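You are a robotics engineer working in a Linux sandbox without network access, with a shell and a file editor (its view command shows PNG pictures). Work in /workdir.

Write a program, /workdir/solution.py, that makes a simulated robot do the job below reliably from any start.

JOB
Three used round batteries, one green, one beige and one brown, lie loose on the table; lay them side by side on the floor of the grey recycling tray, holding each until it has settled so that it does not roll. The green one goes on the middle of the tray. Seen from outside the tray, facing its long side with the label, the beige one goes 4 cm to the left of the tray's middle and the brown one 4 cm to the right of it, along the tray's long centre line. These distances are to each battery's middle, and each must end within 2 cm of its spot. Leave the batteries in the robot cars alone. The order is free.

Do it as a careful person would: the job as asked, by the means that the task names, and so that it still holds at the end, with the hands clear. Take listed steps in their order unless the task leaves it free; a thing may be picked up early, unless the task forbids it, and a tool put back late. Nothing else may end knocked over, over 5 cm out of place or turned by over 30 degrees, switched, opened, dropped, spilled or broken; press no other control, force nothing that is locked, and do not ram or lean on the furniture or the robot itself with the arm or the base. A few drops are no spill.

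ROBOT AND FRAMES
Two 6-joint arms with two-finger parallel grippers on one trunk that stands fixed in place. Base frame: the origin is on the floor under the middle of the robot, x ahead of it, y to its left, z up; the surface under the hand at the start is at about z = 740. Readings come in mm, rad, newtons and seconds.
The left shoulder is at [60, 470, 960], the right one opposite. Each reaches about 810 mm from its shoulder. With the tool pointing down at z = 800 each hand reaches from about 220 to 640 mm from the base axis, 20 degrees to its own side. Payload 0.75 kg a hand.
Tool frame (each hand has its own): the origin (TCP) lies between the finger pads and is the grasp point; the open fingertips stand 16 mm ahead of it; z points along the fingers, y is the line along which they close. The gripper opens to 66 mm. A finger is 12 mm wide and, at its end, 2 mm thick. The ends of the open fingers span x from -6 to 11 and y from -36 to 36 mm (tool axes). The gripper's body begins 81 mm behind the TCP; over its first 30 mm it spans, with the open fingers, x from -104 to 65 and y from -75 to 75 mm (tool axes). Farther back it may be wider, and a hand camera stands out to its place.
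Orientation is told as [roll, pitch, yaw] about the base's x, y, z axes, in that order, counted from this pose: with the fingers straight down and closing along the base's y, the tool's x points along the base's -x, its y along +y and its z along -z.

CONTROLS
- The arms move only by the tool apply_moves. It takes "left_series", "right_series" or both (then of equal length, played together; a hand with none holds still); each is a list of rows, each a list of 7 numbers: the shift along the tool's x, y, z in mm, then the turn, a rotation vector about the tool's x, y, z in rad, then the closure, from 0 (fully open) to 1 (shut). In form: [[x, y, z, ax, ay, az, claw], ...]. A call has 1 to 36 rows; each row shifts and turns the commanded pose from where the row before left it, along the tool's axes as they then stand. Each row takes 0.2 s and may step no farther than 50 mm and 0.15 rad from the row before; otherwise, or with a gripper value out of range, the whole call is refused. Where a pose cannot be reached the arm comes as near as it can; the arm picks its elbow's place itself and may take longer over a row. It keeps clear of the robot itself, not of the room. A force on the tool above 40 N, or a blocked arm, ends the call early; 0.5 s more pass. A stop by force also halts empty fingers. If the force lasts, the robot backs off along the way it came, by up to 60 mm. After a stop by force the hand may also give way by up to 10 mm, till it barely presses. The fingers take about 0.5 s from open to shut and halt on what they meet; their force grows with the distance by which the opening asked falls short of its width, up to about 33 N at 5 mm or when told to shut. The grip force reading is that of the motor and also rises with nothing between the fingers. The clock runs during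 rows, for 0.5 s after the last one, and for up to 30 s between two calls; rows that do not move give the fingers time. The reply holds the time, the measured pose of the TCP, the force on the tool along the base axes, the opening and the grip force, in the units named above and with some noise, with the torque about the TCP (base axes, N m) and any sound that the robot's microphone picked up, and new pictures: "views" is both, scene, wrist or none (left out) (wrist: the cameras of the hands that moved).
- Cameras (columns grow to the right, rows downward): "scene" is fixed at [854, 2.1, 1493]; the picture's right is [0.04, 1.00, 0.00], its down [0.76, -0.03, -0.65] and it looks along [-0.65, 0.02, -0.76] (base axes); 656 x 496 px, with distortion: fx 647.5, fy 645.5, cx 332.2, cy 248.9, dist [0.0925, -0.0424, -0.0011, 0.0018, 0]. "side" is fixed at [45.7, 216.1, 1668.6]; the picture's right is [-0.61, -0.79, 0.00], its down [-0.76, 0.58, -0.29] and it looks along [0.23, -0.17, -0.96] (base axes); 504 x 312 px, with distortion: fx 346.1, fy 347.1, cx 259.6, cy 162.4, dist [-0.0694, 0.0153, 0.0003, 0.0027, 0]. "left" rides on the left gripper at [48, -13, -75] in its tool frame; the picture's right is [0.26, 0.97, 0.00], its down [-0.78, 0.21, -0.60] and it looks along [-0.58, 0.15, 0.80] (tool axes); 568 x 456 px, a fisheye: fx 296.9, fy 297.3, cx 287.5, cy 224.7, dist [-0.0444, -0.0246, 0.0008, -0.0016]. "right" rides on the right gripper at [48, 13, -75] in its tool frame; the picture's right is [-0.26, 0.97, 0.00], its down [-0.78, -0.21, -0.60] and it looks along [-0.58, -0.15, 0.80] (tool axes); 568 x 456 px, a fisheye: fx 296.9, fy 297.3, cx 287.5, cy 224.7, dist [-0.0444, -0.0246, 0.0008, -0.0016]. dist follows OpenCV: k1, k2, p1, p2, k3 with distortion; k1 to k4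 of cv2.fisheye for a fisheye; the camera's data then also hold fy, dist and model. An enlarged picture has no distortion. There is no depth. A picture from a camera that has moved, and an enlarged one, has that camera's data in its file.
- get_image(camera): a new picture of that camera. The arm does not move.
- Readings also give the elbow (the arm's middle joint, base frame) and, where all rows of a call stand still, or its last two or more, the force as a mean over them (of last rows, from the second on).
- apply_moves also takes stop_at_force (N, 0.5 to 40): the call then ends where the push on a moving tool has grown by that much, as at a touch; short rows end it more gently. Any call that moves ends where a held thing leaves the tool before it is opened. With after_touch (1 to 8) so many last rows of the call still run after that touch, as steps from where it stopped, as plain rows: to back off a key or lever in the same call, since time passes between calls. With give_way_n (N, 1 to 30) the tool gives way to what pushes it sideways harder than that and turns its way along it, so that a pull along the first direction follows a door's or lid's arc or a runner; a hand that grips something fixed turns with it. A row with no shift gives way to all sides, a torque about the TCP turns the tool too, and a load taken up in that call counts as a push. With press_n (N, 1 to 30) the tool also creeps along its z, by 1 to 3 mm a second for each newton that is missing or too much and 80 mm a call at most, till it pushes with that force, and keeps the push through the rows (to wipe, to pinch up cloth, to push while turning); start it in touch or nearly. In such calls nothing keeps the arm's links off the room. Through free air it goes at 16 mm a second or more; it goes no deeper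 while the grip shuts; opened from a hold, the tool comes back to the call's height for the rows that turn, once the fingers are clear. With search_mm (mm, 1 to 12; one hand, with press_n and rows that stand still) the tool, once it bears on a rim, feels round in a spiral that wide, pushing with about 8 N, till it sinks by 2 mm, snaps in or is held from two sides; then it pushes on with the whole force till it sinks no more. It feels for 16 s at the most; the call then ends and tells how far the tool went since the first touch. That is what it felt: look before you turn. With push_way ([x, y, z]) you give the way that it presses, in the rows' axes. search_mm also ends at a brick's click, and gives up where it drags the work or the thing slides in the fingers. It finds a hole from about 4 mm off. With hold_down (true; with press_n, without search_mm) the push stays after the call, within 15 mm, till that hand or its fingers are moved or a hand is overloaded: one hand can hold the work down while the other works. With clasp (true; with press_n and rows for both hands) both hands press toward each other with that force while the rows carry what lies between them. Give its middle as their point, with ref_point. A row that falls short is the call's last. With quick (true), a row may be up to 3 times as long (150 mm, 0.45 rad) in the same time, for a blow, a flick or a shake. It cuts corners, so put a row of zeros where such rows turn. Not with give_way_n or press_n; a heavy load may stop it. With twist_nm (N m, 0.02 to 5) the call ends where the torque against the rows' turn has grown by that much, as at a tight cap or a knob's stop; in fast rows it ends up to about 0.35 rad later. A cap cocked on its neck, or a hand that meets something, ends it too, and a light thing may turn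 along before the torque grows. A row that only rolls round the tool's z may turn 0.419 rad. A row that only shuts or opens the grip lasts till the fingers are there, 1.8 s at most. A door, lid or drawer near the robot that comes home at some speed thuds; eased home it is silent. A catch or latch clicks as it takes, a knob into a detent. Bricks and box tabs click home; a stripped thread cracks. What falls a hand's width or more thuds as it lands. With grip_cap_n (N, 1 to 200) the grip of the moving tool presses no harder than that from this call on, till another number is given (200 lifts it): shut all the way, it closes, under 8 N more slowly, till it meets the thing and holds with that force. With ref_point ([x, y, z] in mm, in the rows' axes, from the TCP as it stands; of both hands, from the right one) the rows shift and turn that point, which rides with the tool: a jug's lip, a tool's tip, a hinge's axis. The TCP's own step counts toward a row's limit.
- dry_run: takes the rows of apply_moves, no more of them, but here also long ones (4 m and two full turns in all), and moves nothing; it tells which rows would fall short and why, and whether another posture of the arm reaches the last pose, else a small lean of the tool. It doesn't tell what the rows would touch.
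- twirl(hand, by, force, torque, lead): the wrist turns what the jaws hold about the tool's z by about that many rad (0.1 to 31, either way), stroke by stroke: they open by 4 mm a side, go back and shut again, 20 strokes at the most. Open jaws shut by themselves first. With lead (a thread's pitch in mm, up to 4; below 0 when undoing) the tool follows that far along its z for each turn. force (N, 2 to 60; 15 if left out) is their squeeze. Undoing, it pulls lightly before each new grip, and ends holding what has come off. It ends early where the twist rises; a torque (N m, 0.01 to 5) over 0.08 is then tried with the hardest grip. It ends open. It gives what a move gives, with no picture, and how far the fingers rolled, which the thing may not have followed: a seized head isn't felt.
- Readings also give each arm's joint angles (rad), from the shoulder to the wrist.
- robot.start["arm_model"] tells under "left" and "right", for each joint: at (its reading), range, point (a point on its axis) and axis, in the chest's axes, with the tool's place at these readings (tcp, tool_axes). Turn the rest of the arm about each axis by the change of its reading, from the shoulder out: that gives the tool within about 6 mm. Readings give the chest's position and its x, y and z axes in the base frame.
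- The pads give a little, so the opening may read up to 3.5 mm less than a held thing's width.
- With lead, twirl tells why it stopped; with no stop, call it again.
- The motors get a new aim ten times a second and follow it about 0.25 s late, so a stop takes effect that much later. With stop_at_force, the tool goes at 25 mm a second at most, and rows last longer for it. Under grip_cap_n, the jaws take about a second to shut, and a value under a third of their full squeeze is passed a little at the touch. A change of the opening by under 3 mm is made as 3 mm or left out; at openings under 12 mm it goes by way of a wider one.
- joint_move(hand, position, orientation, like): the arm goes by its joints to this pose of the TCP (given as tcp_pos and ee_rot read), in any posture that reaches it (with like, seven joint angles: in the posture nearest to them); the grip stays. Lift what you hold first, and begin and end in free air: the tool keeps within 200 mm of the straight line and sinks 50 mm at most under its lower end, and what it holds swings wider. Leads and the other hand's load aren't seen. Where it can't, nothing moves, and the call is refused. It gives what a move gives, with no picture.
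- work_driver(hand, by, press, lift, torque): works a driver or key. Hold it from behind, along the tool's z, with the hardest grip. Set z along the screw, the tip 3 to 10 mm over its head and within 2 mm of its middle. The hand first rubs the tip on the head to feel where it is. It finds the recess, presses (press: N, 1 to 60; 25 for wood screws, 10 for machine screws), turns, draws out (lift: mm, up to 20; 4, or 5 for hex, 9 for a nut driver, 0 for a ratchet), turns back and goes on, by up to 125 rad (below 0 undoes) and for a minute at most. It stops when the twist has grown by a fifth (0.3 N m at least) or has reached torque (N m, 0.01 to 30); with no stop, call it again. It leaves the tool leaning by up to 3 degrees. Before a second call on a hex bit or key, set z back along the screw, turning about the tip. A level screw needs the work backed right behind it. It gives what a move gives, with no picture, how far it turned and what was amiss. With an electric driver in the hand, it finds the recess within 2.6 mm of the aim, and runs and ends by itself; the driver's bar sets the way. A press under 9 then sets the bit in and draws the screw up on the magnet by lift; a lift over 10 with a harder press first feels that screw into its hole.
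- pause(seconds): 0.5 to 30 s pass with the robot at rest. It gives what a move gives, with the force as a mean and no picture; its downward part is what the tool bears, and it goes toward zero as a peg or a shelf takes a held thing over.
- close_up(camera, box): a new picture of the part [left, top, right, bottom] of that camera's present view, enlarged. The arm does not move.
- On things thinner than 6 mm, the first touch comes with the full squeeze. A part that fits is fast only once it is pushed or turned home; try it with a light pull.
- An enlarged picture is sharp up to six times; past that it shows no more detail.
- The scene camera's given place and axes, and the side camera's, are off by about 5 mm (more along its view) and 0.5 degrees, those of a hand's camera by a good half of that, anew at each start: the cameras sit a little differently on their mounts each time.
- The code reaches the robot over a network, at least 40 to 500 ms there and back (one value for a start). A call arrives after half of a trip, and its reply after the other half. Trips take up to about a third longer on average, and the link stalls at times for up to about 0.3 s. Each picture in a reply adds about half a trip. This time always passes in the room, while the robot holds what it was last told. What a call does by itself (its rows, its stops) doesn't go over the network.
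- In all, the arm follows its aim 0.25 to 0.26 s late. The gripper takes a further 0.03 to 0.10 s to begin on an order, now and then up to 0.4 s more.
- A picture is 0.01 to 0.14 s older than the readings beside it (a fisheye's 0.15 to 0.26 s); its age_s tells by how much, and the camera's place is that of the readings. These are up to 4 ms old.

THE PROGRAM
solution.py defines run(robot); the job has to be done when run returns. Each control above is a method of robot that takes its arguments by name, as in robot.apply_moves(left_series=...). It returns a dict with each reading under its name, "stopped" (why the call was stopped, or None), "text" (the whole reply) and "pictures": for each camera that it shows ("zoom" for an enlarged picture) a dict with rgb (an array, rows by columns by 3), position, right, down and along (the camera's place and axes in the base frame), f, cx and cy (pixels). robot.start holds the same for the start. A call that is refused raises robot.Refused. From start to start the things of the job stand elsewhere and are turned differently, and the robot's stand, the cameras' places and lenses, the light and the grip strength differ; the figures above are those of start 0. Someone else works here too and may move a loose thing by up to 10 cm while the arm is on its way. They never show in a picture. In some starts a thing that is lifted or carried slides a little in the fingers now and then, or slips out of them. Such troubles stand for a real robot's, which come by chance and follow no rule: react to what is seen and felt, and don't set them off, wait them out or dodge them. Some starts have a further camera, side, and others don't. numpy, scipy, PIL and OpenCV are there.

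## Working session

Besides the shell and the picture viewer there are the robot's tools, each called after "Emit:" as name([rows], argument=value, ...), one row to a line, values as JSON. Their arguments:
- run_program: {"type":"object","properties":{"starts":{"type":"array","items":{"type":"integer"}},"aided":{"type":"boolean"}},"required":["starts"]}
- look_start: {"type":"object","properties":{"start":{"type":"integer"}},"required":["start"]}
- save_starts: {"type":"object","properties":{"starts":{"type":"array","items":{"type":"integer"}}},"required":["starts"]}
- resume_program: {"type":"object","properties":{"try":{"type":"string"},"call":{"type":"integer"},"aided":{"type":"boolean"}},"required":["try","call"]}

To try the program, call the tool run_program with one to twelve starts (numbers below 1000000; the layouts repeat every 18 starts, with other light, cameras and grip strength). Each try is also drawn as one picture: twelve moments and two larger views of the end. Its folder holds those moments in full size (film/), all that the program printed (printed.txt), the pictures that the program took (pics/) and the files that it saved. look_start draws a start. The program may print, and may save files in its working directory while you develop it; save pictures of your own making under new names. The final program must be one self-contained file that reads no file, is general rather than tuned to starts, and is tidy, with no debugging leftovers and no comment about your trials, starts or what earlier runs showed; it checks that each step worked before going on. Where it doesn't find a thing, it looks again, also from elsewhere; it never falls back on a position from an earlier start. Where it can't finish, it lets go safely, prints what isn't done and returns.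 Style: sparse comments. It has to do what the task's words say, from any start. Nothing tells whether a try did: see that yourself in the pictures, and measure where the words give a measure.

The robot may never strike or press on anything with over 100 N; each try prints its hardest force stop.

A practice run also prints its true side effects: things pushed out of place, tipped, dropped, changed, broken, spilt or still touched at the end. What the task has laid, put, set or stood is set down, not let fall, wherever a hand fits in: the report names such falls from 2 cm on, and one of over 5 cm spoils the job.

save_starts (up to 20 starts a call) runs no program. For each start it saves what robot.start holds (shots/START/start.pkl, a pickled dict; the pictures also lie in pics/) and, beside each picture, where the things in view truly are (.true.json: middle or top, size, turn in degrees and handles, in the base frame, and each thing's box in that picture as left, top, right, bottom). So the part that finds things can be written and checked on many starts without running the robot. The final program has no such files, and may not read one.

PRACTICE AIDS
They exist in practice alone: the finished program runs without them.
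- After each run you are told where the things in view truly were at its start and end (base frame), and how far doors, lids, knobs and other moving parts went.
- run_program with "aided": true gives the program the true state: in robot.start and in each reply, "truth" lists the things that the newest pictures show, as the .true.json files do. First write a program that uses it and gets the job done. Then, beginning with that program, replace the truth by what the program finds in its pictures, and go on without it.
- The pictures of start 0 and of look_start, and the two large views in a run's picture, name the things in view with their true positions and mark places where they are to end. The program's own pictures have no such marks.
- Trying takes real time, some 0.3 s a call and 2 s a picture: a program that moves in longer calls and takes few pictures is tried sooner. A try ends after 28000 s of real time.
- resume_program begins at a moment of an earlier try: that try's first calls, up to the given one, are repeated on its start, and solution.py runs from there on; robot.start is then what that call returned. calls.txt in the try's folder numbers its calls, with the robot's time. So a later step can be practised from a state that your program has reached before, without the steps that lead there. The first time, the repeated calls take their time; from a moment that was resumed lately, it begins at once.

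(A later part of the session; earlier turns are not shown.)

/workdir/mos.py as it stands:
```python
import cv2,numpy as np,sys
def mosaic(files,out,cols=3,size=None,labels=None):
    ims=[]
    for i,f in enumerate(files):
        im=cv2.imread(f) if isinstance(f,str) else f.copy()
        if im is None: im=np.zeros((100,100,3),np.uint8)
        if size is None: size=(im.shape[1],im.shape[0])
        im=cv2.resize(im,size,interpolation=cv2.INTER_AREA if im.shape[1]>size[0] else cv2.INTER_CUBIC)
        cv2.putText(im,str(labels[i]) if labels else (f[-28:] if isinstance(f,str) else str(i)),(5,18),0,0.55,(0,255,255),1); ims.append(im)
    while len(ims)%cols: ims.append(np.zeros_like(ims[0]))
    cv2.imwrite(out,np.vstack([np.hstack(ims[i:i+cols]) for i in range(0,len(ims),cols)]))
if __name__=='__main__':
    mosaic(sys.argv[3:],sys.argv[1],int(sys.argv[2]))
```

```bash
cd /workdir; cat runs/021_start118/debug.txt | cut -c1-230 | sed -n 1,260p
```

```text
[11] survey {'tray': '[269.9  74.5] 3d s0.92', 'green': '[ 291.1 -156.2] 87d s0.84', 'brown': '[244.2 -84.9] 86d s0.84', 'beige': '[318.  342.5] 90d s0.90'} set()
[11] vote None -0.00 [[0.18, 3.05], [0.0, 0.0]] [264.4  50.4] 4d s0.87
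[11] vote None 0.00 [[0.0, 0.0], [0.0, 0.0]] [269.6  74.5] 3d s0.90
[24] vote left -1.00 [[0.54, 25.98], [0.0, 0.0]] [261.9  59.3] 2d s0.87
[24] PLAN ('beige', 'left', 0.1, 0, array([ 0., -0.]), -90, array([ 0., -0.]), -87, None, 0.0, array([0., 0.]), 34, 0.0)
[28]   #3 at [318.5 342.3 824.9] err [ 0.5 -0.2  0.9] gap 66 sag 0.0 {'beige': '[318.3 334.7] 88d s0.86 off[7.6 0.1]'} 
[28]   #4 at [318.5 342.3 824.9] err [ 0.5 -0.2  0.9] gap 66 sag 0.0 {'beige': '[318.3 334.7] 88d s0.85 off[7.6 0.1]'} 
[32]   #5 at [318.1 333.4 779.6] err [-0.2 -1.3  0.6] gap 34 sag 0.0 {'beige': '[317.5 334.4] 87d s0.85 off[-0.9 -0.7]'} 
[32]   #6 at [318.1 333.4 779.6] err [-0.2 -1.3  0.6] gap 34 sag 0.0 {'beige': '[317.5 334.2] 87d s0.85 off[-0.8 -0.6]'} 
[32]   GRIP 0.0 [0. 0.] 34 0.0 room 192.4
[48]   touch [317.9 335.8 747.1] gap 33.4 11 59.5/6 58.5/6 57.3/7 56.2/7 56.1/13
[52]   eased [318.6 335.2 747.8] 3 56.5/-0 56.6/-2 56.8/-5
[52]   #7 at [318.6 335.2 747.8] err [0. 0. 0.] gap 34 sag -1.3 {'beige': '[317.2 333.6] 87d s0.87 off[ 1.7 -1.3]'} 
[54]   shut [319.3 334.5 747.9] gap 13.2
[60]   #8 tray [265.9  61.5] 180d s0.66 [-0.2  0.4  1.7]
[63]   #9 tray [266.9  61. ] 180d s0.69 [0.3 0.2 2.1]
[76]   touch [307.1  60.  751.7] gap 13.2 9 64.9/4 63.2/5 62.7/5 60.9/6 60.7/9
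[80]   eased [307.3  59.7 752.8] 2 61.1/-0 61.8/-1
[90]   #10 tray [267.2  54.2] 181d s0.83 [-3.   1.2  1.7]
[90]   #10 at [308.2  60.6 836.3] err [ 1.3 -1.1 -1.4] gap 66 sag -1.3 {'beige': '[305.9  49.7] 91d s0.97 off[10.9 -2.5]'} {'beige'}
[90]   #11 tray [267.2  54.2] 181d s0.83 [-3.   1.3  1.7]
[90]   #11 at [308.2  60.6 836.3] err [ 1.3 -1.1 -1.4] gap 66 sag -1.3 {'beige': '[305.7  49.4] 91d s0.98 off[11.2 -2.5]'} {'beige'}
[97] survey {'tray': '[267.2  54.2] 181d s0.83', 'green': '[ 291.1 -156.2] 87d s0.84', 'brown': '[244.2 -84.9] 86d s0.84', 'beige': '[305.7  49.4] 91d s0.98'} {'beige'}
[97] PLAN ('green', 'right', 0.5, -6, array([ 6. , -0.3]), 87, array([5.9, 3.1]), 91, None, 0.0, array([0., 0.]), 34, 0.0)
[103]   #14 at [ 293.1 -159.4  825.2] err [2.3 1.5 1.4] gap 66 sag 0.0 {'green': '[ 302.2 -133.1] 86d s0.90 off[-26.9   7. ]', 'brown': '[259.2 -53.9] 88d s0.89 off[-104.   -38.2]'} {'beige'}
[103]   #15 at [ 293.1 -159.4  825.2] err [2.3 1.5 1.4] gap 66 sag 0.0 {'green': '[ 302.1 -133.2] 85d s0.90 off[-26.9   6.7]', 'brown': '[259.1 -54.3] 87d s0.90 off[-103.5  -38.6]'} {'beige'}
[106]   #16 at [ 302.9 -137.3  825.8] err [1.2 0.6 2.1] gap 66 sag 0.0 {'green': '[ 299.9 -133.4] 86d s0.88 off[-3.7 -3.2]'} {'beige'}
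[106]   #17 at [ 302.9 -137.3  825.8] err [1.2 0.6 2.1] gap 66 sag 0.0 {'green': '[ 300.  -133.3] 86d s0.88 off[-3.7 -3.2]'} {'beige'}
[111]   #18 at [ 299.6 -133.8  778. ] err [-0.3 -0.5 -1. ] gap 34 sag 0.0 {'green': '[ 300.2 -135.1] 86d s0.91 off[1.2 0.7]'} {'beige'}
[111]   #19 at [ 299.6 -133.8  778. ] err [-0.3 -0.5 -1. ] gap 34 sag 0.0 {'green': '[ 300.2 -135.2] 85d s0.91 off[1.3 0.7]'} {'beige'}
[111]   GRIP 0.0 [0. 0.] 34 0.0 room 28.8
[125]   touch [ 299.7 -136.9  747.6] gap 33.7 9 63.5/5 59.8/5 59.3/5 56.7/7 56.6/12
[131]   eased [ 300.6 -136.4  748.2] 5 56.9/-2 57.0/-4 57.2/-4
[131]   #20 at [ 300.6 -136.4  748.2] err [0. 0. 0.] gap 34 sag -1.3 {'green': '[ 301.3 -134.7] 85d s0.69 off[-1.8  0.6]'} {'beige'}
[133]   shut [ 300.4 -136.3  748.6] gap 13.2
[139]   #21 tray [271.7  74.9] 181d s0.65 [ 1.  -0.5 -2.6]
[141]   #22 tray [271.7  70.5] 180d s0.68 [-1.5 -0.9 -2.9]
[152]   touch [271.8  65.6 752.1] gap 13.2 7 66.2/4 64.4/4 62.6/4 61.3/6 61.1/8
[155]   eased [272.2  66.6 753.1] 1 62.1/-0
[164]   #23 tray [273.   80.3] 181d s0.82 [ 2.1 -1.2 -0.3]
[164]   #23 at [269.5  62.7 835.8] err [-2.3  0.2 -1.5] gap 66 sag -1.3 {'green': '[277.7  75.3] 90d s0.80 off[-12.5   8.3]', 'beige': '[311.8  75.1] 88d s0.97 off[-14.1  41.7]'} {'beige', 'green'}
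[164]   #24 tray [273.2  80.4] 181d s0.82 [ 2.3 -1.2 -0.5]
[164]   #24 at [269.5  62.7 835.8] err [-2.3  0.2 -1.5] gap 66 sag -1.3 {'green': '[278.   75.1] 90d s0.83 off[-12.4   8.5]', 'beige': '[311.9  75.1] 88d s0.96 off[-14.1  41.9]'} {'beige', 'green'}
[172] survey {'tray': '[273.2  80.4] 181d s0.82', 'brown': '[244.2 -84.9] 86d s0.84', 'beige': '[311.9  75.1] 88d s0.96', 'green': '[278.   75.1] 90d s0.83'} {'beige', 'green'}
[172] PLAN ('brown', 'right', 8.6, -12, array([12.6,  8.1]), 86, array([11.9, 12. ]), 90, None, 0.0, array([0., 0.]), 34, 0.0)
[180]   #27 at [251.2 -92.7 821.6] err [ 0.7  1.9 -0.9] gap 66 sag 0.0 {'brown': '[255.6 -62.4] 86d s0.97 off[-30.6   2.1]'} {'beige', 'green'}
[180]   #28 at [251.2 -92.7 821.6] err [ 0.7  1.9 -0.9] gap 66 sag 0.0 {'brown': '[255.7 -62.4] 86d s0.96 off[-30.6   2.1]'} {'beige', 'green'}
[183]   #29 at [262.8 -69.8 820.6] err [ 3.  -0.  -2.6] gap 66 sag 0.0 {'brown': '[252.7 -61.8] 86d s0.94 off[ -7.3 -10.6]'} {'beige', 'green'}
[183]   #30 at [262.8 -69.8 820.6] err [ 3.  -0.  -2.6] gap 66 sag 0.0 {'brown': '[252.7 -61.7] 86d s0.94 off[ -7.4 -10.7]'} {'beige', 'green'}
[188]   #31 at [251.8 -63.3 775.2] err [-0.8 -1.6 -3.8] gap 34 sag 0.0 {'brown': '[253.2 -63.5] 86d s0.96 off[0.1 1.4]'} {'beige', 'green'}
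[188]   #32 at [251.8 -63.3 775.2] err [-0.8 -1.6 -3.8] gap 34 sag 0.0 {'brown': '[253.2 -63.8] 86d s0.97 off[0.4 1.4]'} {'beige', 'green'}
[188]   GRIP 0.0 [0. 0.] 34 0.0 room 79.9
[200]   touch [252.5 -66.2 750.3] gap 33.4 8 65.5/5 63.6/5 61.0/5 59.2/6 59.1/10
[204]   eased [252.8 -65.6 750.9] 3 59.3/1 59.5/-2 59.7/-3
[204]   #33 at [252.8 -65.6 750.9] err [0. 0. 0.] gap 34 sag -1.1 {'brown': '[253.9 -63.4] 86d s0.75 off[-2.3  0.9]'} {'beige', 'green'}
[206]   shut [253.2 -65.3 751.2] gap 13.0
[211]   #34 tray None None
[216]   #37 tray None None
[221]   #40 tray [268.5  69.3] 180d s0.63 [-1.5  0.4 -2.8]
[223]   #41 tray [264.4  74.1] 179d s0.61 [ 0.1  1.8 -4.7]
[225]   #42 tray [272.8  69.5] 180d s0.67 [-1.3 -0.4 -1.2]
[228]   #43 tray [266.6  73.7] 180d s0.62 [-0.4  1.2 -3.6]
[228] PRINT Setback: the tray could not be made out from above
[246]   touch [251.3 -65.4 750.8] gap 13.0 11 62.2/5 61.1/5 59.9/5 59.7/8 59.6/9
[251]   eased [251.3 -65.2 751.3] 2 60.0/-1 60.1/-3
[264] survey {'tray': '[266.6  73.7] 180d s0.62', 'beige': '[311.9  75.1] 88d s0.96', 'green': '[278.   75.1] 90d s0.83', 'brown': '[253.9 -63.4] 86d s0.75'} {'beige', 'green'}
[264] PLAN ('brown', 'left', 10.7, -6, array([-5.8,  3.4]), -94, array([-6., 18.]), -89, None, 0.0, array([0., 0.]), 34, 0.0)
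[273]   #46 at [254.8 -58.6 822.1] err [-1.7  0.3 -1.6] gap 66 sag 0.0 {'brown': '[249.7 -76.4] 87d s0.87 off[18.1 -4.3]'} {'beige', 'green'}
[273]   #47 at [254.8 -58.6 822.1] err [-1.7  0.3 -1.6] gap 66 sag 0.0 {'brown': '[249.7 -76.4] 87d s0.88 off[18.1 -4.3]'} {'beige', 'green'}
[277]   #48 at [250.9 -78.  777.1] err [ 1.2 -1.5 -1.9] gap 34 sag 0.0 {'brown': '[249.2 -76.3] 87d s0.86 off[-1.6 -1.7]'} {'beige', 'green'}
[277]   #49 at [250.9 -78.  777.1] err [ 1.2 -1.5 -1.9] gap 34 sag 0.0 {'brown': '[249.2 -76.3] 87d s0.86 off[-1.6 -1.7]'} {'beige', 'green'}
[277]   GRIP 0.0 [0. 0.] 34 0.0 room 87.2
[287]   touch [250.1 -73.9 751. ] gap 33.4 6 66.3/5 64.7/5 62.6/5 60.0/6 59.8/9
[288]   eased [250.7 -74.3 751.6] 1 60.4/0
[288]   #50 at [250.7 -74.3 751.6] err [0. 0. 0.] gap 34 sag -0.4 {'brown': '[248.8 -74.7] 88d s0.86 off[ 0.5 -1.9]'} {'beige', 'green'}
[290]   shut [250.9 -73.9 751.6] gap 13.0
[296]   #51 tray None None
[301]   #54 tray [259.1  59.2] 179d s0.60 [ 0.8  0.6 -2.7]
[303]   #55 tray [259.2  58.3] 180d s0.59 [ 0.8  0.6 -2.7]
[317]   touch [221.8  54.4 753.7] gap 13.2 9 68.4/5 66.1/5 63.1/5 62.5/8 62.2/9
[325]   eased [223.   53.6 754.4] 5 62.5/-1 62.7/-2 62.9/-5
[335]   #56 tray [263.4  54.8] 179d s0.67 [-2.7  0.1 -3.6]
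[335]   #56 at [237.8  68.6 831.8] err [ 0.2  0.3 -3.1] gap 66 sag -0.4 {'brown': '[221.1  45.9] 88d s0.93 off[ 23.2 -16. ]'} {'brown', 'beige', 'green'}
[335]   #57 tray [270.7  55.7] 180d s0.71 [-0.7 -0.5  1.1]
[335]   #57 at [237.8  68.6 831.8] err [ 0.2  0.3 -3.1] gap 66 sag -0.4 {'brown': '[221.4  46.9] 88d s0.94 off[ 22.4 -15.4]', 'beige': '[315.2  52.4] 92d s0.39 off[18.6 76.8]'} {'beige', 'green'}
[342] survey {'tray': '[270.7  55.7] 180d s0.71', 'beige': '[315.2  52.4] 92d s0.39', 'green': '[278.   75.1] 90d s0.83', 'brown': '[221.4  46.9] 88d s0.94'} {'beige', 'green'}
[342] PLAN ('brown', 'left', 19.2, 15, array([ 0.6, 15. ]), -2, array([ 7.5, 13. ]), -30, '[270. 168.] 150d s1.00', 1.57, array([0., 0.]), 63, 6.0)
[350]   #60 tray None None
[350]   #60 at [234.6  46.4 821.9] err [ 1.5  0.  -0.6] gap 66 sag 0.0 {'green': '[284.3  53.7] 92d s0.91 off[-5.2 50. ]', 'brown': '[226.2  50.2] 89d s0.88 off[-3.6 -8.4]', 'beige': '[318.4  54.9] 92d s0.84 off[-5.  84.1]'} {'bei
[350]   #61 tray [286.   57.7] 182d s0.59 [ 0.4 -2.9  6.5]
[350]   #61 at [234.6  46.4 821.9] err [ 1.5  0.  -0.6] gap 66 sag 0.0 {'green': '[292.7  55.2] 92d s0.87 off[-6.5 58.4]', 'brown': '[231.1  51.4] 89d s0.90 off[-5.  -3.6]', 'beige': '[329.9  56.6] 92d s0.91 off[-7.4 95.6]'} {'gre
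[350]   #62 tray [285.5  57.8] 182d s0.59 [ 0.4 -2.7  6.3]
[350]   #62 at [234.6  46.4 821.9] err [ 1.5  0.  -0.6] gap 66 sag 0.0 {'green': '[292.3  55.8] 91d s0.91 off[-8.  57.9]', 'brown': '[231.   51.8] 90d s0.90 off[-5.3 -3.7]', 'beige': '[329.5  57. ] 92d s0.96 off[-7.  95.2]'} {'gre
[358]   #63 at [232.3  52.3 777.3] err [ 1.3  0.5 -1.7] gap 63 sag 0.0 {'green': '[283.   54.1] 92d s0.90 off[-0.3 50.7]', 'brown': '[225.2  51.1] 89d s0.76 off[ 1.3 -7.1]', 'beige': '[318.4  54.5] 91d s0.46 off[-0.2 86.1]'} {'gre
[358]   #64 at [232.3  52.3 777.3] err [ 1.3  0.5 -1.7] gap 63 sag 0.0 {'green': '[283.   54.4] 92d s0.90 off[-0.6 50.7]', 'brown': '[225.2  51.4] 89d s0.75 off[ 1.  -7.1]', 'beige': '[318.4  55. ] 91d s0.49 off[-1.2 86.1]'} {'gre
[361]   #65 at [226.2  52.6 774.3] err [ 1.1  1.2 -4.7] gap 63 sag 0.0 {'green': '[282.7  54.1] 92d s0.84 off[ 0.4 56.5]', 'brown': '[225.1  50.9] 89d s0.74 off[ 1.7 -1. ]', 'beige': '[318.5  54.5] 91d s0.44 off[-0.5 92.3]'} {'gre
[361]   #66 at [226.2  52.6 774.3] err [ 1.1  1.2 -4.7] gap 63 sag 0.0 {'green': '[282.8  54.3] 92d s0.84 off[ 0.  56.6]', 'brown': '[225.2  51.1] 89d s0.75 off[ 1.5 -1. ]', 'beige': '[318.5  54.6] 91d s0.42 off[-0.4 92.3]'} {'gre
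[361]   GRIP 1.57 [0. 0.] 63 6.0 room 2.5
[374]   touch [224.3  52.3 751.1] gap 62.5 8 63.7/5 61.3/5 60.2/6 60.0/7 59.9/11
[376]   eased [224.8  51.2 751.9] 2 60.0/2 60.7/0
[376]   #67 at [224.8  51.2 751.9] err [0. 0. 0.] gap 63 sag 1.7 {'green': '[280.1  52.7] 93d s0.67 off[ 1.  55.4]', 'brown': '[223.8  49.9] 89d s0.33 off[ 1.3 -1. ]'} {'green', 'beige'}
[378]   shut [225.   50.8 752.1] gap 49.1
[404]   touch [275.5 166.4 747.6] gap 49.1 12 61.5/5 58.6/5 57.5/5 56.5/5 56.4/10
[411]   eased [277.8 165.9 748.2] 4 56.5/1 56.9/-0 57.0/-2
[421]   #68 tray [265.2  64.2] 177d s0.62 [-0.4 -0.1 -2.2]
[421]   #68 at [285.2 158.6 834.7] err [-0.1 -0.6 -4.7] gap 66 sag 1.7 {'brown': '[278.7 163.2] 60d s0.86 off[-0.8 -8. ]'} {'green', 'beige'}
[421]   #69 tray [265.6  63.8] 178d s0.64 [-0.3  0.  -2. ]
[421]   #69 at [285.2 158.6 834.7] err [-0.1 -0.6 -4.7] gap 66 sag 1.7 {'brown': '[278.7 163.2] 60d s0.87 off[-0.9 -7.9]'} {'green', 'beige'}
[427] survey {'tray': '[265.6  63.8] 178d s0.64', 'beige': '[329.5  57. ] 92d s0.96', 'green': '[292.3  55.8] 91d s0.91', 'brown': '[278.7 163.2] 60d s0.87'} {'green', 'beige'}
[427] PLAN ('brown', 'left', 11.8, 0, array([ 0., -0.]), -120, array([ 0.8, 21. ]), -92, None, 0.0, array([0., 0.]), 34, 0.0)
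[435]   #72 tray [257.   60.4] 179d s0.68 [-1.2 -0.8  0.3]
[435]   #72 at [281.3 160.1 823. ] err [ 2.6 -3.1 -1. ] gap 66 sag 0.0 {'green': '[277.1  51.5] 91d s0.93 off[108.6  -5.2]', 'brown': '[276.1 163.7] 60d s0.89 off[-0.5 -6.3]'} {'beige'}
[435]   #73 tray [260.1  60.2] 179d s0.72 [-1.3 -0.6  0. ]
[435]   #73 at [281.3 160.1 823. ] err [ 2.6 -3.1 -1. ] gap 66 sag 0.0 {'green': '[276.9  51.5] 90d s0.92 off[108.6  -5.1]', 'brown': '[276.  163.7] 60d s0.90 off[-0.4 -6.4]'} {'beige'}
[440]   #74 at [275.3 163.  776.8] err [-0.7 -0.7 -2.2] gap 34 sag 0.0 {'brown': '[274.  166.3] 60d s0.86 off[-2.2 -2.8]'} {'beige'}
[440]   #75 at [275.3 163.  776.8] err [-0.7 -0.7 -2.2] gap 34 sag 0.0 {'brown': '[274.  166.4] 60d s0.86 off[-2.3 -2.8]'} {'beige'}
[444]   #76 at [272.7 166.9 774.5] err [-1.3  0.5 -4.5] gap 34 sag 0.0 {'brown': '[273.5 166.4] 61d s0.86 off[0.1 0.9]'} {'beige'}
[444]   #77 at [272.7 166.9 774.5] err [-1.3  0.5 -4.5] gap 34 sag 0.0 {'brown': '[273.6 166.3] 60d s0.85 off[0.1 1. ]'} {'beige'}
[444]   GRIP 0.0 [0. 0.] 34 0.0 room 34.2
[459]   touch [272.8 166.4 747.1] gap 33.4 10 61.0/6 59.2/6 57.8/6 56.2/7 56.1/11
[463]   eased [273.7 165.8 747.6] 3 56.2/3 56.4/-1 56.6/-2
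[463]   #78 at [273.7 165.8 747.6] err [0. 0. 0.] gap 34 sag -1.5 {'brown': '[273.4 167. ] 60d s0.81 off[-0.9 -0.8]'} {'beige'}
[465]   shut [273.3 165.2 747.9] gap 13.2
[470]   #79 tray [262.5  53.7] 181d s0.58 [-0.3  0.4 -1.8]
[472]   #80 tray None None
[477]   #83 tray [264.   51.9] 182d s0.64 [-0.1  0.4 -2.7]
[492]   touch [225.1  45.  751.8] gap 13.2 10 64.5/5 63.2/5 60.9/6 61.0/8 60.5/12
[496]   eased [225.4  44.3 752.4] 2 60.9/3 61.1/0
[506]   #84 tray [284.4  48.1] 182d s0.76 [-1.3 -2.7  3.9]
[506]   #84 at [239.2  47.8 832.3] err [-0.4 -1.7 -3.1] gap 66 sag -1.5 {'green': '[288.6  47.3] 94d s0.30 off[ 3.7 49.3]', 'brown': '[228.9  36.9] 91d s0.73 off[ 10.8 -10.4]', 'beige': '[323.9  43.8] 91d s0.62 off[ 6.2 84.6]'} {'
[506]   #85 tray [284.6  48.2] 181d s0.77 [-1.  -2.8  3.9]
[506]   #85 at [239.2  47.8 832.3] err [-0.4 -1.7 -3.1] gap 66 sag -1.5 {'green': '[288.7  47.3] 94d s0.34 off[ 4.4 49.3]', 'brown': '[228.9  36.9] 91d s0.75 off[ 10.8 -10.4]', 'beige': '[324.2  43.2] 92d s0.57 off[ 7.4 84.9]'} {'
[513] survey {'tray': '[284.6  48.2] 181d s0.77', 'beige': '[324.2  43.2] 92d s0.57', 'green': '[288.7  47.3] 94d s0.34', 'brown': '[228.9  36.9] 91d s0.75'} {'green', 'beige'}
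[513] PLAN ('brown', 'left', 14.5, 12, array([-0.1, 12. ]), 1, array([ 6. , 10.4]), -30, '[270. 168.] 150d s1.00', 1.57, array([0., 0.]), 63, 6.1)
[521]   #88 tray [293.7  53.4] 182d s0.64 [ 0.3 -2.8  6.7]
[521]   #88 at [237.5  36.3 821.9] err [-0.8 -0.7 -1.1] gap 66 sag 0.0 {'green': '[296.9  50.7] 93d s0.85 off[-11.6  60.1]', 'brown': '[235.6  43.2] 91d s0.97 off[-6.9 -1.7]', 'beige': '[334.1  52.6] 93d s0.95 off[-11.1  97.3]'} {
[521]   #89 tray [293.8  53.7] 182d s0.63 [ 0.4 -2.8  6.7]
[521]   #89 at [237.5  36.3 821.9] err [-0.8 -0.7 -1.1] gap 66 sag 0.0 {'green': '[296.9  50.7] 93d s0.85 off[-11.6  60.1]', 'brown': '[235.7  43.4] 91d s0.95 off[-7.2 -1.6]', 'beige': '[334.   52.9] 93d s0.96 off[-11.9  97.2]'} {
[526]   #90 at [235.9  43.9 776.5] err [ 0.2  0.5 -2.5] gap 63 sag 0.0 {'green': '[286.6  49.4] 92d s0.83 off[-3.4 50.9]', 'brown': '[229.9  42.9] 91d s0.83 off[ 1. -6.]', 'beige': '[322.1  50.8] 93d s0.46 off[-2.9 86.4]'} {'green
[526]   #91 at [235.9  43.9 776.5] err [ 0.2  0.5 -2.5] gap 63 sag 0.0 {'green': '[286.6  49.4] 92d s0.85 off[-3.4 50.8]', 'brown': '[229.9  42.6] 91d s0.84 off[ 1.2 -6. ]', 'beige': '[322.   50.4] 92d s0.49 off[-3.3 86.3]'} {'gre
[530]   #92 at [230.5  41.1 777.8] err [ 0.6 -1.5 -1.2] gap 63 sag 0.0 {'green': '[286.1  49.3] 93d s0.85 off[-5.3 55.9]', 'brown': '[229.4  42.3] 92d s0.87 off[-1.2 -1.1]', 'beige': '[321.2  50.5] 92d s0.55 off[-6.4 90.9]'} {'gre
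[530]   #93 at [230.5  41.1 777.8] err [ 0.6 -1.5 -1.2] gap 63 sag 0.0 {'green': '[286.2  49.3] 93d s0.86 off[-5.3 56. ]', 'brown': '[229.4  42.3] 92d s0.88 off[-1.2 -1.1]', 'beige': '[321.2  50.4] 92d s0.55 off[-5.8 91. ]'} {'gre
[530]   GRIP 1.57 [0. 0.] 63 6.0 room 0.1
[541]   touch [228.3  42.8 751.2] gap 62.7 7 66.0/5 63.7/5 61.0/5 60.2/6 60.0/9
[544]   eased [228.6  41.9 752.2] 2 60.1/2 61.0/0
[544]   #94 at [228.6  41.9 752.2] err [0. 0. 0.] gap 63 sag 2.0 {'green': '[283.1  48.4] 93d s0.65 off[-4.1 54.7]', 'brown': '[228.1  41.1] 92d s0.44 off[ 0.8 -0.6]'} {'green', 'beige'}
[546]   shut [228.8  41.5 752.4] gap 49.1
[570]   touch [271.6 168.3 747.9] gap 49.1 11 62.4/5 60.7/5 59.1/5 57.1/7 56.7/10
[582]   eased [273.1 166.9 748.6] 8 57.0/-2 57.1/-4 57.4/-6
[592]   #95 tray [277.6  54.5] 181d s0.76 [-1.8 -0.9  1.3]
[592]   #95 at [283.8 159.1 834.9] err [ 0.8 -1.4 -4.8] gap 66 sag 2.0 {'brown': '[275.2 162.8] 61d s0.89 off[ 0.9 -9.4]'} {'green', 'beige'}
[592]   #96 tray [282.5  51.6] 182d s0.85 [-2.6 -1.6  3.7]
[592]   #96 at [283.8 159.1 834.9] err [ 0.8 -1.4 -4.8] gap 66 sag 2.0 {'brown': '[276.7 161.5] 61d s0.93 off[ 1.3 -7.4]'} {'green', 'beige'}
[592]   #97 tray [284.5  51.8] 184d s0.82 [-1.9 -2.7  4.4]
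[592]   #97 at [283.8 159.1 834.9] err [ 0.8 -1.4 -4.8] gap 66 sag 2.0 {'brown': '[278.1 162.3] 61d s0.93 off[-0.1 -6.6]'} {'green', 'beige'}
[592]   #98 tray [283.3  51.3] 183d s0.86 [-2.7 -1.7  3.9]
[592]   #98 at [283.8 159.1 834.9] err [ 0.8 -1.4 -4.8] gap 66 sag 2.0 {'brown': '[277.1 161.3] 61d s0.94 off[ 1.4 -6.9]'} {'green', 'beige'}
[592]   #99 tray [283.8  50.4] 183d s0.87 [-2.9 -1.8  4. ]
[592]   #99 at [283.8 159.1 834.9] err [ 0.8 -1.4 -4.8] gap 66 sag 2.0 {'brown': '[277.4 161. ] 61d s0.92 off[ 1.5 -6.5]'} {'green', 'beige'}
[606] survey {'tray': '[283.8  50.4] 183d s0.87', 'beige': '[334.   52.9] 93d s0.96', 'green': '[296.9  50.7] 93d s0.85', 'brown': '[277.4 161. ] 61d s0.92'} {'green', 'beige'}
[606] PLAN ('brown', 'left', 2.6, 0, array([ 0., -0.]), -119, array([-0.4,  9. ]), -87, None, 0.0, array([0., 0.]), 34, 0.0)
[612]   #102 tray [254.2  55.2] 180d s0.62 [-1.1 -0.4  0.9]
[612]   #102 at [278.6 160.  821.6] err [ 1.2 -1.  -2.4] gap 66 sag 0.0 {'green': '[279.1  46.4] 92d s0.91 off[113.6  -2.5]', 'brown': '[270.2 165.1] 60d s0.90 off[-0.2 -9.8]'} {'beige'}
[612]   #103 tray [256.5  55.4] 180d s0.63 [-1.  -0.4  0.9]
[612]   #103 at [278.6 160.  821.6] err [ 1.2 -1.  -2.4] gap 66 sag 0.0 {'green': '[279.2  46.4] 91d s0.90 off[113.6  -1.9]', 'brown': '[270.4 165.2] 60d s0.88 off[-0.4 -9.7]'} {'beige'}
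[617]   #104 at [270.1 165.5 777.2] err [-0.2  0.3 -1.8] gap 34 sag 0.0 {'brown': '[268.2 167.7] 60d s0.87 off[-1.  -2.7]'} {'beige'}
[617]   #105 at [270.1 165.5 777.2] err [-0.2  0.3 -1.8] gap 34 sag 0.0 {'brown': '[268.2 167.7] 60d s0.86 off[-0.9 -2.8]'} {'beige'}
[621]   #106 at [267.9 168.9 775.3] err [-0.3  1.2 -3.7] gap 34 sag 0.0 {'brown': '[268.3 168.4] 61d s0.84 off[0.2 0.7]'} {'beige'}
[621]   #107 at [267.9 168.9 775.3] err [-0.3  1.2 -3.7] gap 34 sag 0.0 {'brown': '[268.3 168.2] 60d s0.88 off[0.4 0.8]'} {'beige'}
[621]   GRIP 0.0 [0. 0.] 34 0.0 room 40.5
[635]   touch [268.  169.4 747.9] gap 33.4 9 62.9/6 60.5/6 58.3/6 56.9/8 56.9/12
[641]   eased [268.5 168.1 748.4] 5 56.9/-1 57.1/-2 57.4/-3
[641]   #108 at [268.5 168.1 748.4] err [0. 0. 0.] gap 34 sag -1.0 {'brown': '[267.8 168.8] 61d s0.81 off[-0.2 -1. ]'} {'beige'}
[643]   shut [269.2 168.3 748.7] gap 13.2
[649]   #109 tray [270.3  50.5] 183d s0.60 [-0.5  0.1 -0.6]
[651]   #110 tray [261.6  49. ] 181d s0.60 [-0.5  1.9 -5.4]
[654]   #111 tray None None
[654] FORGET tray [261.6  49. ] 181d s0.60
[661]   #114 tray None None
[666]   #117 tray None None
[670]   #120 tray None None
[670] PRINT Setback: the tray could not be made out from above
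[692]   touch [268.4 168.8 747.9] gap 13.2 11 61.8/6 59.9/6 58.2/6 57.0/9 56.9/13
[699]   eased [269.7 167.7 748.5] 4 57.0/0 57.1/-1 57.5/-1
[713] survey {'beige': '[334.   52.9] 93d s0.96', 'green': '[279.2  46.4] 91d s0.90', 'tray': '[263.8 348.3] 135d s0.61', 'brown': '[267.8 168.8] 61d s0.81'} set()
[713] CANNOT left [array([215.8, 300.9, 808. ])]
[728] CANNOT left [array([215.8, 300.9, 808. ])]
[739] CANNOT left [array([215.8, 300.9, 808. ])]
[752] CANNOT left [array([207.8, 293. , 808. ])]
[763] FORGET tray [263.8 348.3] 135d s0.61
[763] PRINT Setback: the tray's label could not be made out
[763] survey {'beige': '[334.   52.9] 93d s0.96', 'green': '[279.2  46.4] 91d s0.90', 'brown': '[267.8 168.8] 61d s0.81'} set()
[763] SEARCH
[843] survey {'beige': '[334.   52.9] 93d s0.96', 'green': '[279.2  46.4] 91d s0.90', 'brown': '[267.8 168.8] 61d s0.81', 'tray': '[279.2  68.8] 4d s0.87'} set()
[843] vote None 0.00 [[0.04, 2.98], [0.0, 0.0]] [274.2  44.6] 5d s0.83
[843] vote None 0.00 [[0.0, 0.0], [0.0, 0.0]] [279.2  68.9] 4d s0.86
[856] vote left -1.00 [[0.44, 26.76], [0.0, 0.0]] [266.7  56.9] 4d s0.75
[856] PLAN ('green', 'left', 0.0, 0, array([ 0., -0.]), -89, array([ 0., -0.]), -86, None, 0.0, array([0., 0.]), 34, 0.0)
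[862]   #158 tray [277.4  47. ] 181d s0.76 [-3.1 -0.2  3.9]
[862]   #158 at [278.1  43.9 823.6] err [-1.1 -2.5 -0.4] gap 66 sag 0.0 {'green': '[285.3  42.1] 93d s0.86 off[2.1 7.1]', 'beige': '[318.8  42.3] 91d s0.99 off[ 2.3 40.7]'} {'beige', 'green'}
[862]   #159 tray [277.5  46.8] 181d s0.76 [-3.1 -0.3  3.9]
[862]   #159 at [278.1  43.9 823.6] err [-1.1 -2.5 -0.4] gap 66 sag 0.0 {'green': '[285.4  42.2] 93d s0.86 off[2.1 7.2]', 'beige': '[318.9  42.3] 91d s0.99 off[ 2.2 40.8]'} {'beige', 'green'}
[869] survey {'beige': '[318.9  42.3] 91d s0.99', 'green': '[285.4  42.2] 93d s0.86', 'brown': '[267.8 168.8] 61d s0.81', 'tray': '[277.5  46.8] 181d s0.76'} {'beige', 'green'}
[869] PLAN ('brown', 'left', 4.2, -3, array([-2.6,  1.5]), -119, array([-3.3, 11.9]), -88, None, 0.0, array([0., 0.]), 34, 0.0)
[875]   #162 at [269.6 168.8 822.3] err [ 0.7 -2.1 -1.6] gap 66 sag 0.0 {'green': '[278.1  50.3] 91d s0.92 off[118.6   6. ]', 'brown': '[268.2 167.5] 61d s0.87 off[ 1.8 -0.6]'} {'beige', 'green'}
[875]   #163 at [269.6 168.8 822.3] err [ 0.7 -2.1 -1.6] gap 66 sag 0.0 {'green': '[278.2  50.3] 91d s0.92 off[118.6   5.9]', 'brown': '[268.3 167.5] 61d s0.87 off[ 1.7 -0.5]'} {'beige', 'green'}
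[879]   #164 at [267.9 166.8 776.6] err [-0.5 -0.7 -2.4] gap 34 sag 0.0 {'brown': '[267.3 168.4] 61d s0.85 off[-1.1 -1.3]'} {'beige', 'green'}
[879]   #165 at [267.9 166.8 776.6] err [-0.5 -0.7 -2.4] gap 34 sag 0.0 {'brown': '[267.3 168.4] 61d s0.85 off[-1.1 -1.3]'} {'beige', 'green'}
[879]   GRIP 0.0 [0. 0.] 34 0.0 room 49.0
[893]   touch [266.6 169.5 747.7] gap 33.2 9 62.3/6 61.8/6 58.5/6 56.8/9 56.7/13
[896]   eased [267.2 167.2 748.5] 2 57.1/4 57.5/2
[896]   #166 at [267.2 167.2 748.5] err [0. 0. 0.] gap 34 sag -0.8 {'brown': '[267.2 169.4] 60d s0.80 off[-1.9 -1.1]'} {'beige', 'green'}
[898]   shut [267.7 167.4 748.6] gap 13.2
[903]   #167 tray [282.   48.6] 182d s0.72 [ 0.2 -3.   1.3]
[915]   touch [241.6  46.2 752.1] gap 13.2 8 66.0/5 63.6/5 62.2/5 61.1/6 61.0/10
[921]   eased [241.6  45.5 752.8] 3 61.1/3 61.2/0 61.7/-1
[931]   #168 tray [287.8  45.4] 182d s0.81 [-1.3 -2.6  3.7]
[931]   #168 at [251.1  47.9 833. ] err [-0.2 -1.  -4.3] gap 66 sag -0.8 {'green': '[290.6  40. ] 94d s0.83 off[10.7 38.8]', 'brown': '[248.5  37.7] 92d s0.94 off[10.2 -2.9]', 'beige': '[325.6  41. ] 93d s0.63 off[10.6 74.1]'} {'b
[931]   #169 tray [287.9  45.6] 182d s0.81 [-1.3 -2.6  3.7]
[931]   #169 at [251.1  47.9 833. ] err [-0.2 -1.  -4.3] gap 66 sag -0.8 {'green': '[290.8  39.9] 93d s0.85 off[10.3 39.2]', 'brown': '[248.5  38.1] 92d s0.94 off[ 9.7 -2.9]', 'beige': '[325.7  40.4] 93d s0.63 off[11.  74.2]'} {'b
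[938] survey {'beige': '[325.7  40.4] 93d s0.63', 'green': '[290.8  39.9] 93d s0.85', 'tray': '[287.9  45.6] 182d s0.81', 'brown': '[248.5  38.1] 92d s0.94'} {'brown', 'beige', 'green'}
[938] PRINT All three batteries are laid.
```

```bash
cd /workdir; cat lg.py; ls runs/021_start118 runs/021_start118/film; cat runs/021_start118/printed.txt
```

```text
import pickle,sys,types,glob
from dv import *
def load(run):
    L=pickle.load(open(glob.glob(f'runs/{run}/log.pkl')[0],'rb'))
    for e in L:
        if e[2]['rgb'].ndim<3: e[2]['rgb']=cv2.imdecode(e[2]['rgb'],1)
    return L
def mkview(e):
    tag,cam,pic,truth,arms=e
    arm=None
    if cam in arms:
        p,a,g,*sg=arms[cam];arm=types.SimpleNamespace(place=p,axes=a,gap=g,side=cam,sag=sum(sg))
    return View(pic,arm)
if __name__=='__main__':
    ims=[];lab=[]
    for a in sys.argv[1:]:
        run,idx=a.split(':');L=load(run)
        for i in map(int,idx.split(',')):
            v=mkview(L[i]);t=v.tray();f=best(v);print(run,i,L[i][1],v.white,t and (t.place[:2],round(np.degrees(t.heading)),round(t.score,2),np.degrees(t.error[:2]),round(t.error[2])),{n:round(c.score,2) for n,c in f.items()})
            ims.append(draw(v,t,False,f));lab.append(f'{run} {i}')
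    mosaic(ims,'/tmp/a.png',min(4,len(ims)),labels=lab)
runs/021_start118:
calls.txt
debug.txt
film
film.png
log.pkl
pics
printed.txt
solution.py

runs/021_start118/film:
00_0s.png
01_71s.png
02_117s.png
03_217s.png
04_381s.png
05_499s.png
06_638s.png
07_672s.png
08_781s.png
09_837s.png
10_869s.png
11_939s.png
Setback: the tray could not be made out from above
Setback: the tray could not be made out from above
Setback: the tray's label could not be made out
All three batteries are laid.
```

```bash
cd /workdir; export OMP_NUM_THREADS=1 OPENBLAS_NUM_THREADS=1; python lg.py 021_start118:0,8,34,41,57,61,72,84,99,110,111,167; cat dv.py
```

```text
021_start118 0 scene [193.7 177.4 165.6] (array([264.4,  50.4]), 4, np.float64(0.87), array([-0.,  0.]), 0) {'green': np.float64(0.83), 'brown': np.float64(0.84), 'beige': np.float64(0.88)}
021_start118 8 left [199.  191.1 185.3] None {}
021_start118 34 right [163.3 154.4 148.3] None {'green': np.float64(0.55), 'beige': np.float64(0.7)}
021_start118 41 right [170.2 161.  154.7] (array([268.6,  74. ]), -1, np.float64(0.64), array([-0.1,  0.9]), -3) {'green': np.float64(0.83), 'beige': np.float64(0.97)}
021_start118 57 left [223.6 215.2 208.4] (array([263.4,  54.9]), -1, np.float64(0.68), array([-2.5,  0.1]), -4) {'brown': np.float64(0.93), 'beige': np.float64(0.33)}
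021_start118 61 left [192.8 185.5 179.8] None {'green': np.float64(0.92), 'brown': np.float64(0.88), 'beige': np.float64(0.84)}
021_start118 72 left [193.7 186.4 180.6] (array([253.1,  60.2]), -1, np.float64(0.66), array([-1.3, -0.7]), 0) {'green': np.float64(0.9), 'brown': np.float64(0.87)}
021_start118 84 left [186.8 179.7 173.9] (array([284.7,  48.2]), 1, np.float64(0.76), array([-1.2, -2.8]), 4) {'brown': np.float64(0.69), 'beige': np.float64(0.55)}
021_start118 99 left [172.7 166.1 160.9] None {'brown': np.float64(0.88)}
021_start118 110 left [196.1 188.9 182.8] None {}
021_start118 111 left [203.7 196.4 190.1] (array([273. ,  48.9]), 2, np.float64(0.62), array([-0.4, -0.6]), 0) {'green': np.float64(0.34)}
021_start118 167 left [185.3 178.4 172.7] None {'green': np.float64(0.43), 'beige': np.float64(0.71)}
from tv import *
from mos import mosaic
def draw(v,t,crop=True,cells={}):
    im=np.ascontiguousarray(v.lens['rgb'][...,::-1]);im=cv2.resize(im,None,fx=2,fy=2,interpolation=cv2.INTER_CUBIC)
    w=v if t is None else v.corrected(t.error)
    for n,c in cells.items():
        u=w.project(c.place+np.linspace(-25,25,11)[:,None]*unit(c.heading))[0]*2+.5
        for a in u: cv2.circle(im,(int(a[0]),int(a[1])),2,(255,0,255),-1)
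    if t is None: return cv2.resize(im,(500,400))
    P=np.array([[x,s*54.5,22] for x in range(-66,67,4) for s in(1,-1)]+[[s*74.5,y,22] for y in range(-46,47,4) for s in(1,-1)])
    u=w.project(t.place+P@turn(UP*t.heading).T)[0]*2+.5
    for a in u: cv2.circle(im,(int(round(a[0])),int(round(a[1]))),1 if crop else 2,(0,0,255),-1)
    if crop:
        l,tp=np.maximum(u.min(0)-50,0).astype(int);r,b=(u.max(0)+50).astype(int);im=im[tp:b,l:r]
    return cv2.resize(im,(500,400),interpolation=cv2.INTER_AREA) if im.size else np.zeros((400,500,3),np.uint8)
if __name__=='__main__':
    ims=[];lab=[]
    for a in sys.argv[1:]:
        s,c=a.split(':');v=views(int(s))[c];t0=time.time();x=v.tray();B,tr=named(truth(int(s)))
        print(a,tr['centre'],tr['yaw'],list(v.grey_patches()),x and (x.place[:2],round(np.degrees(x.heading)),round(x.score,2),np.degrees(x.error[:2]),round(x.error[2])),round(time.time()-t0,2))
        ims.append(draw(v,x));lab.append(a)
    mosaic(ims,'/tmp/a.png',4,labels=lab)
```

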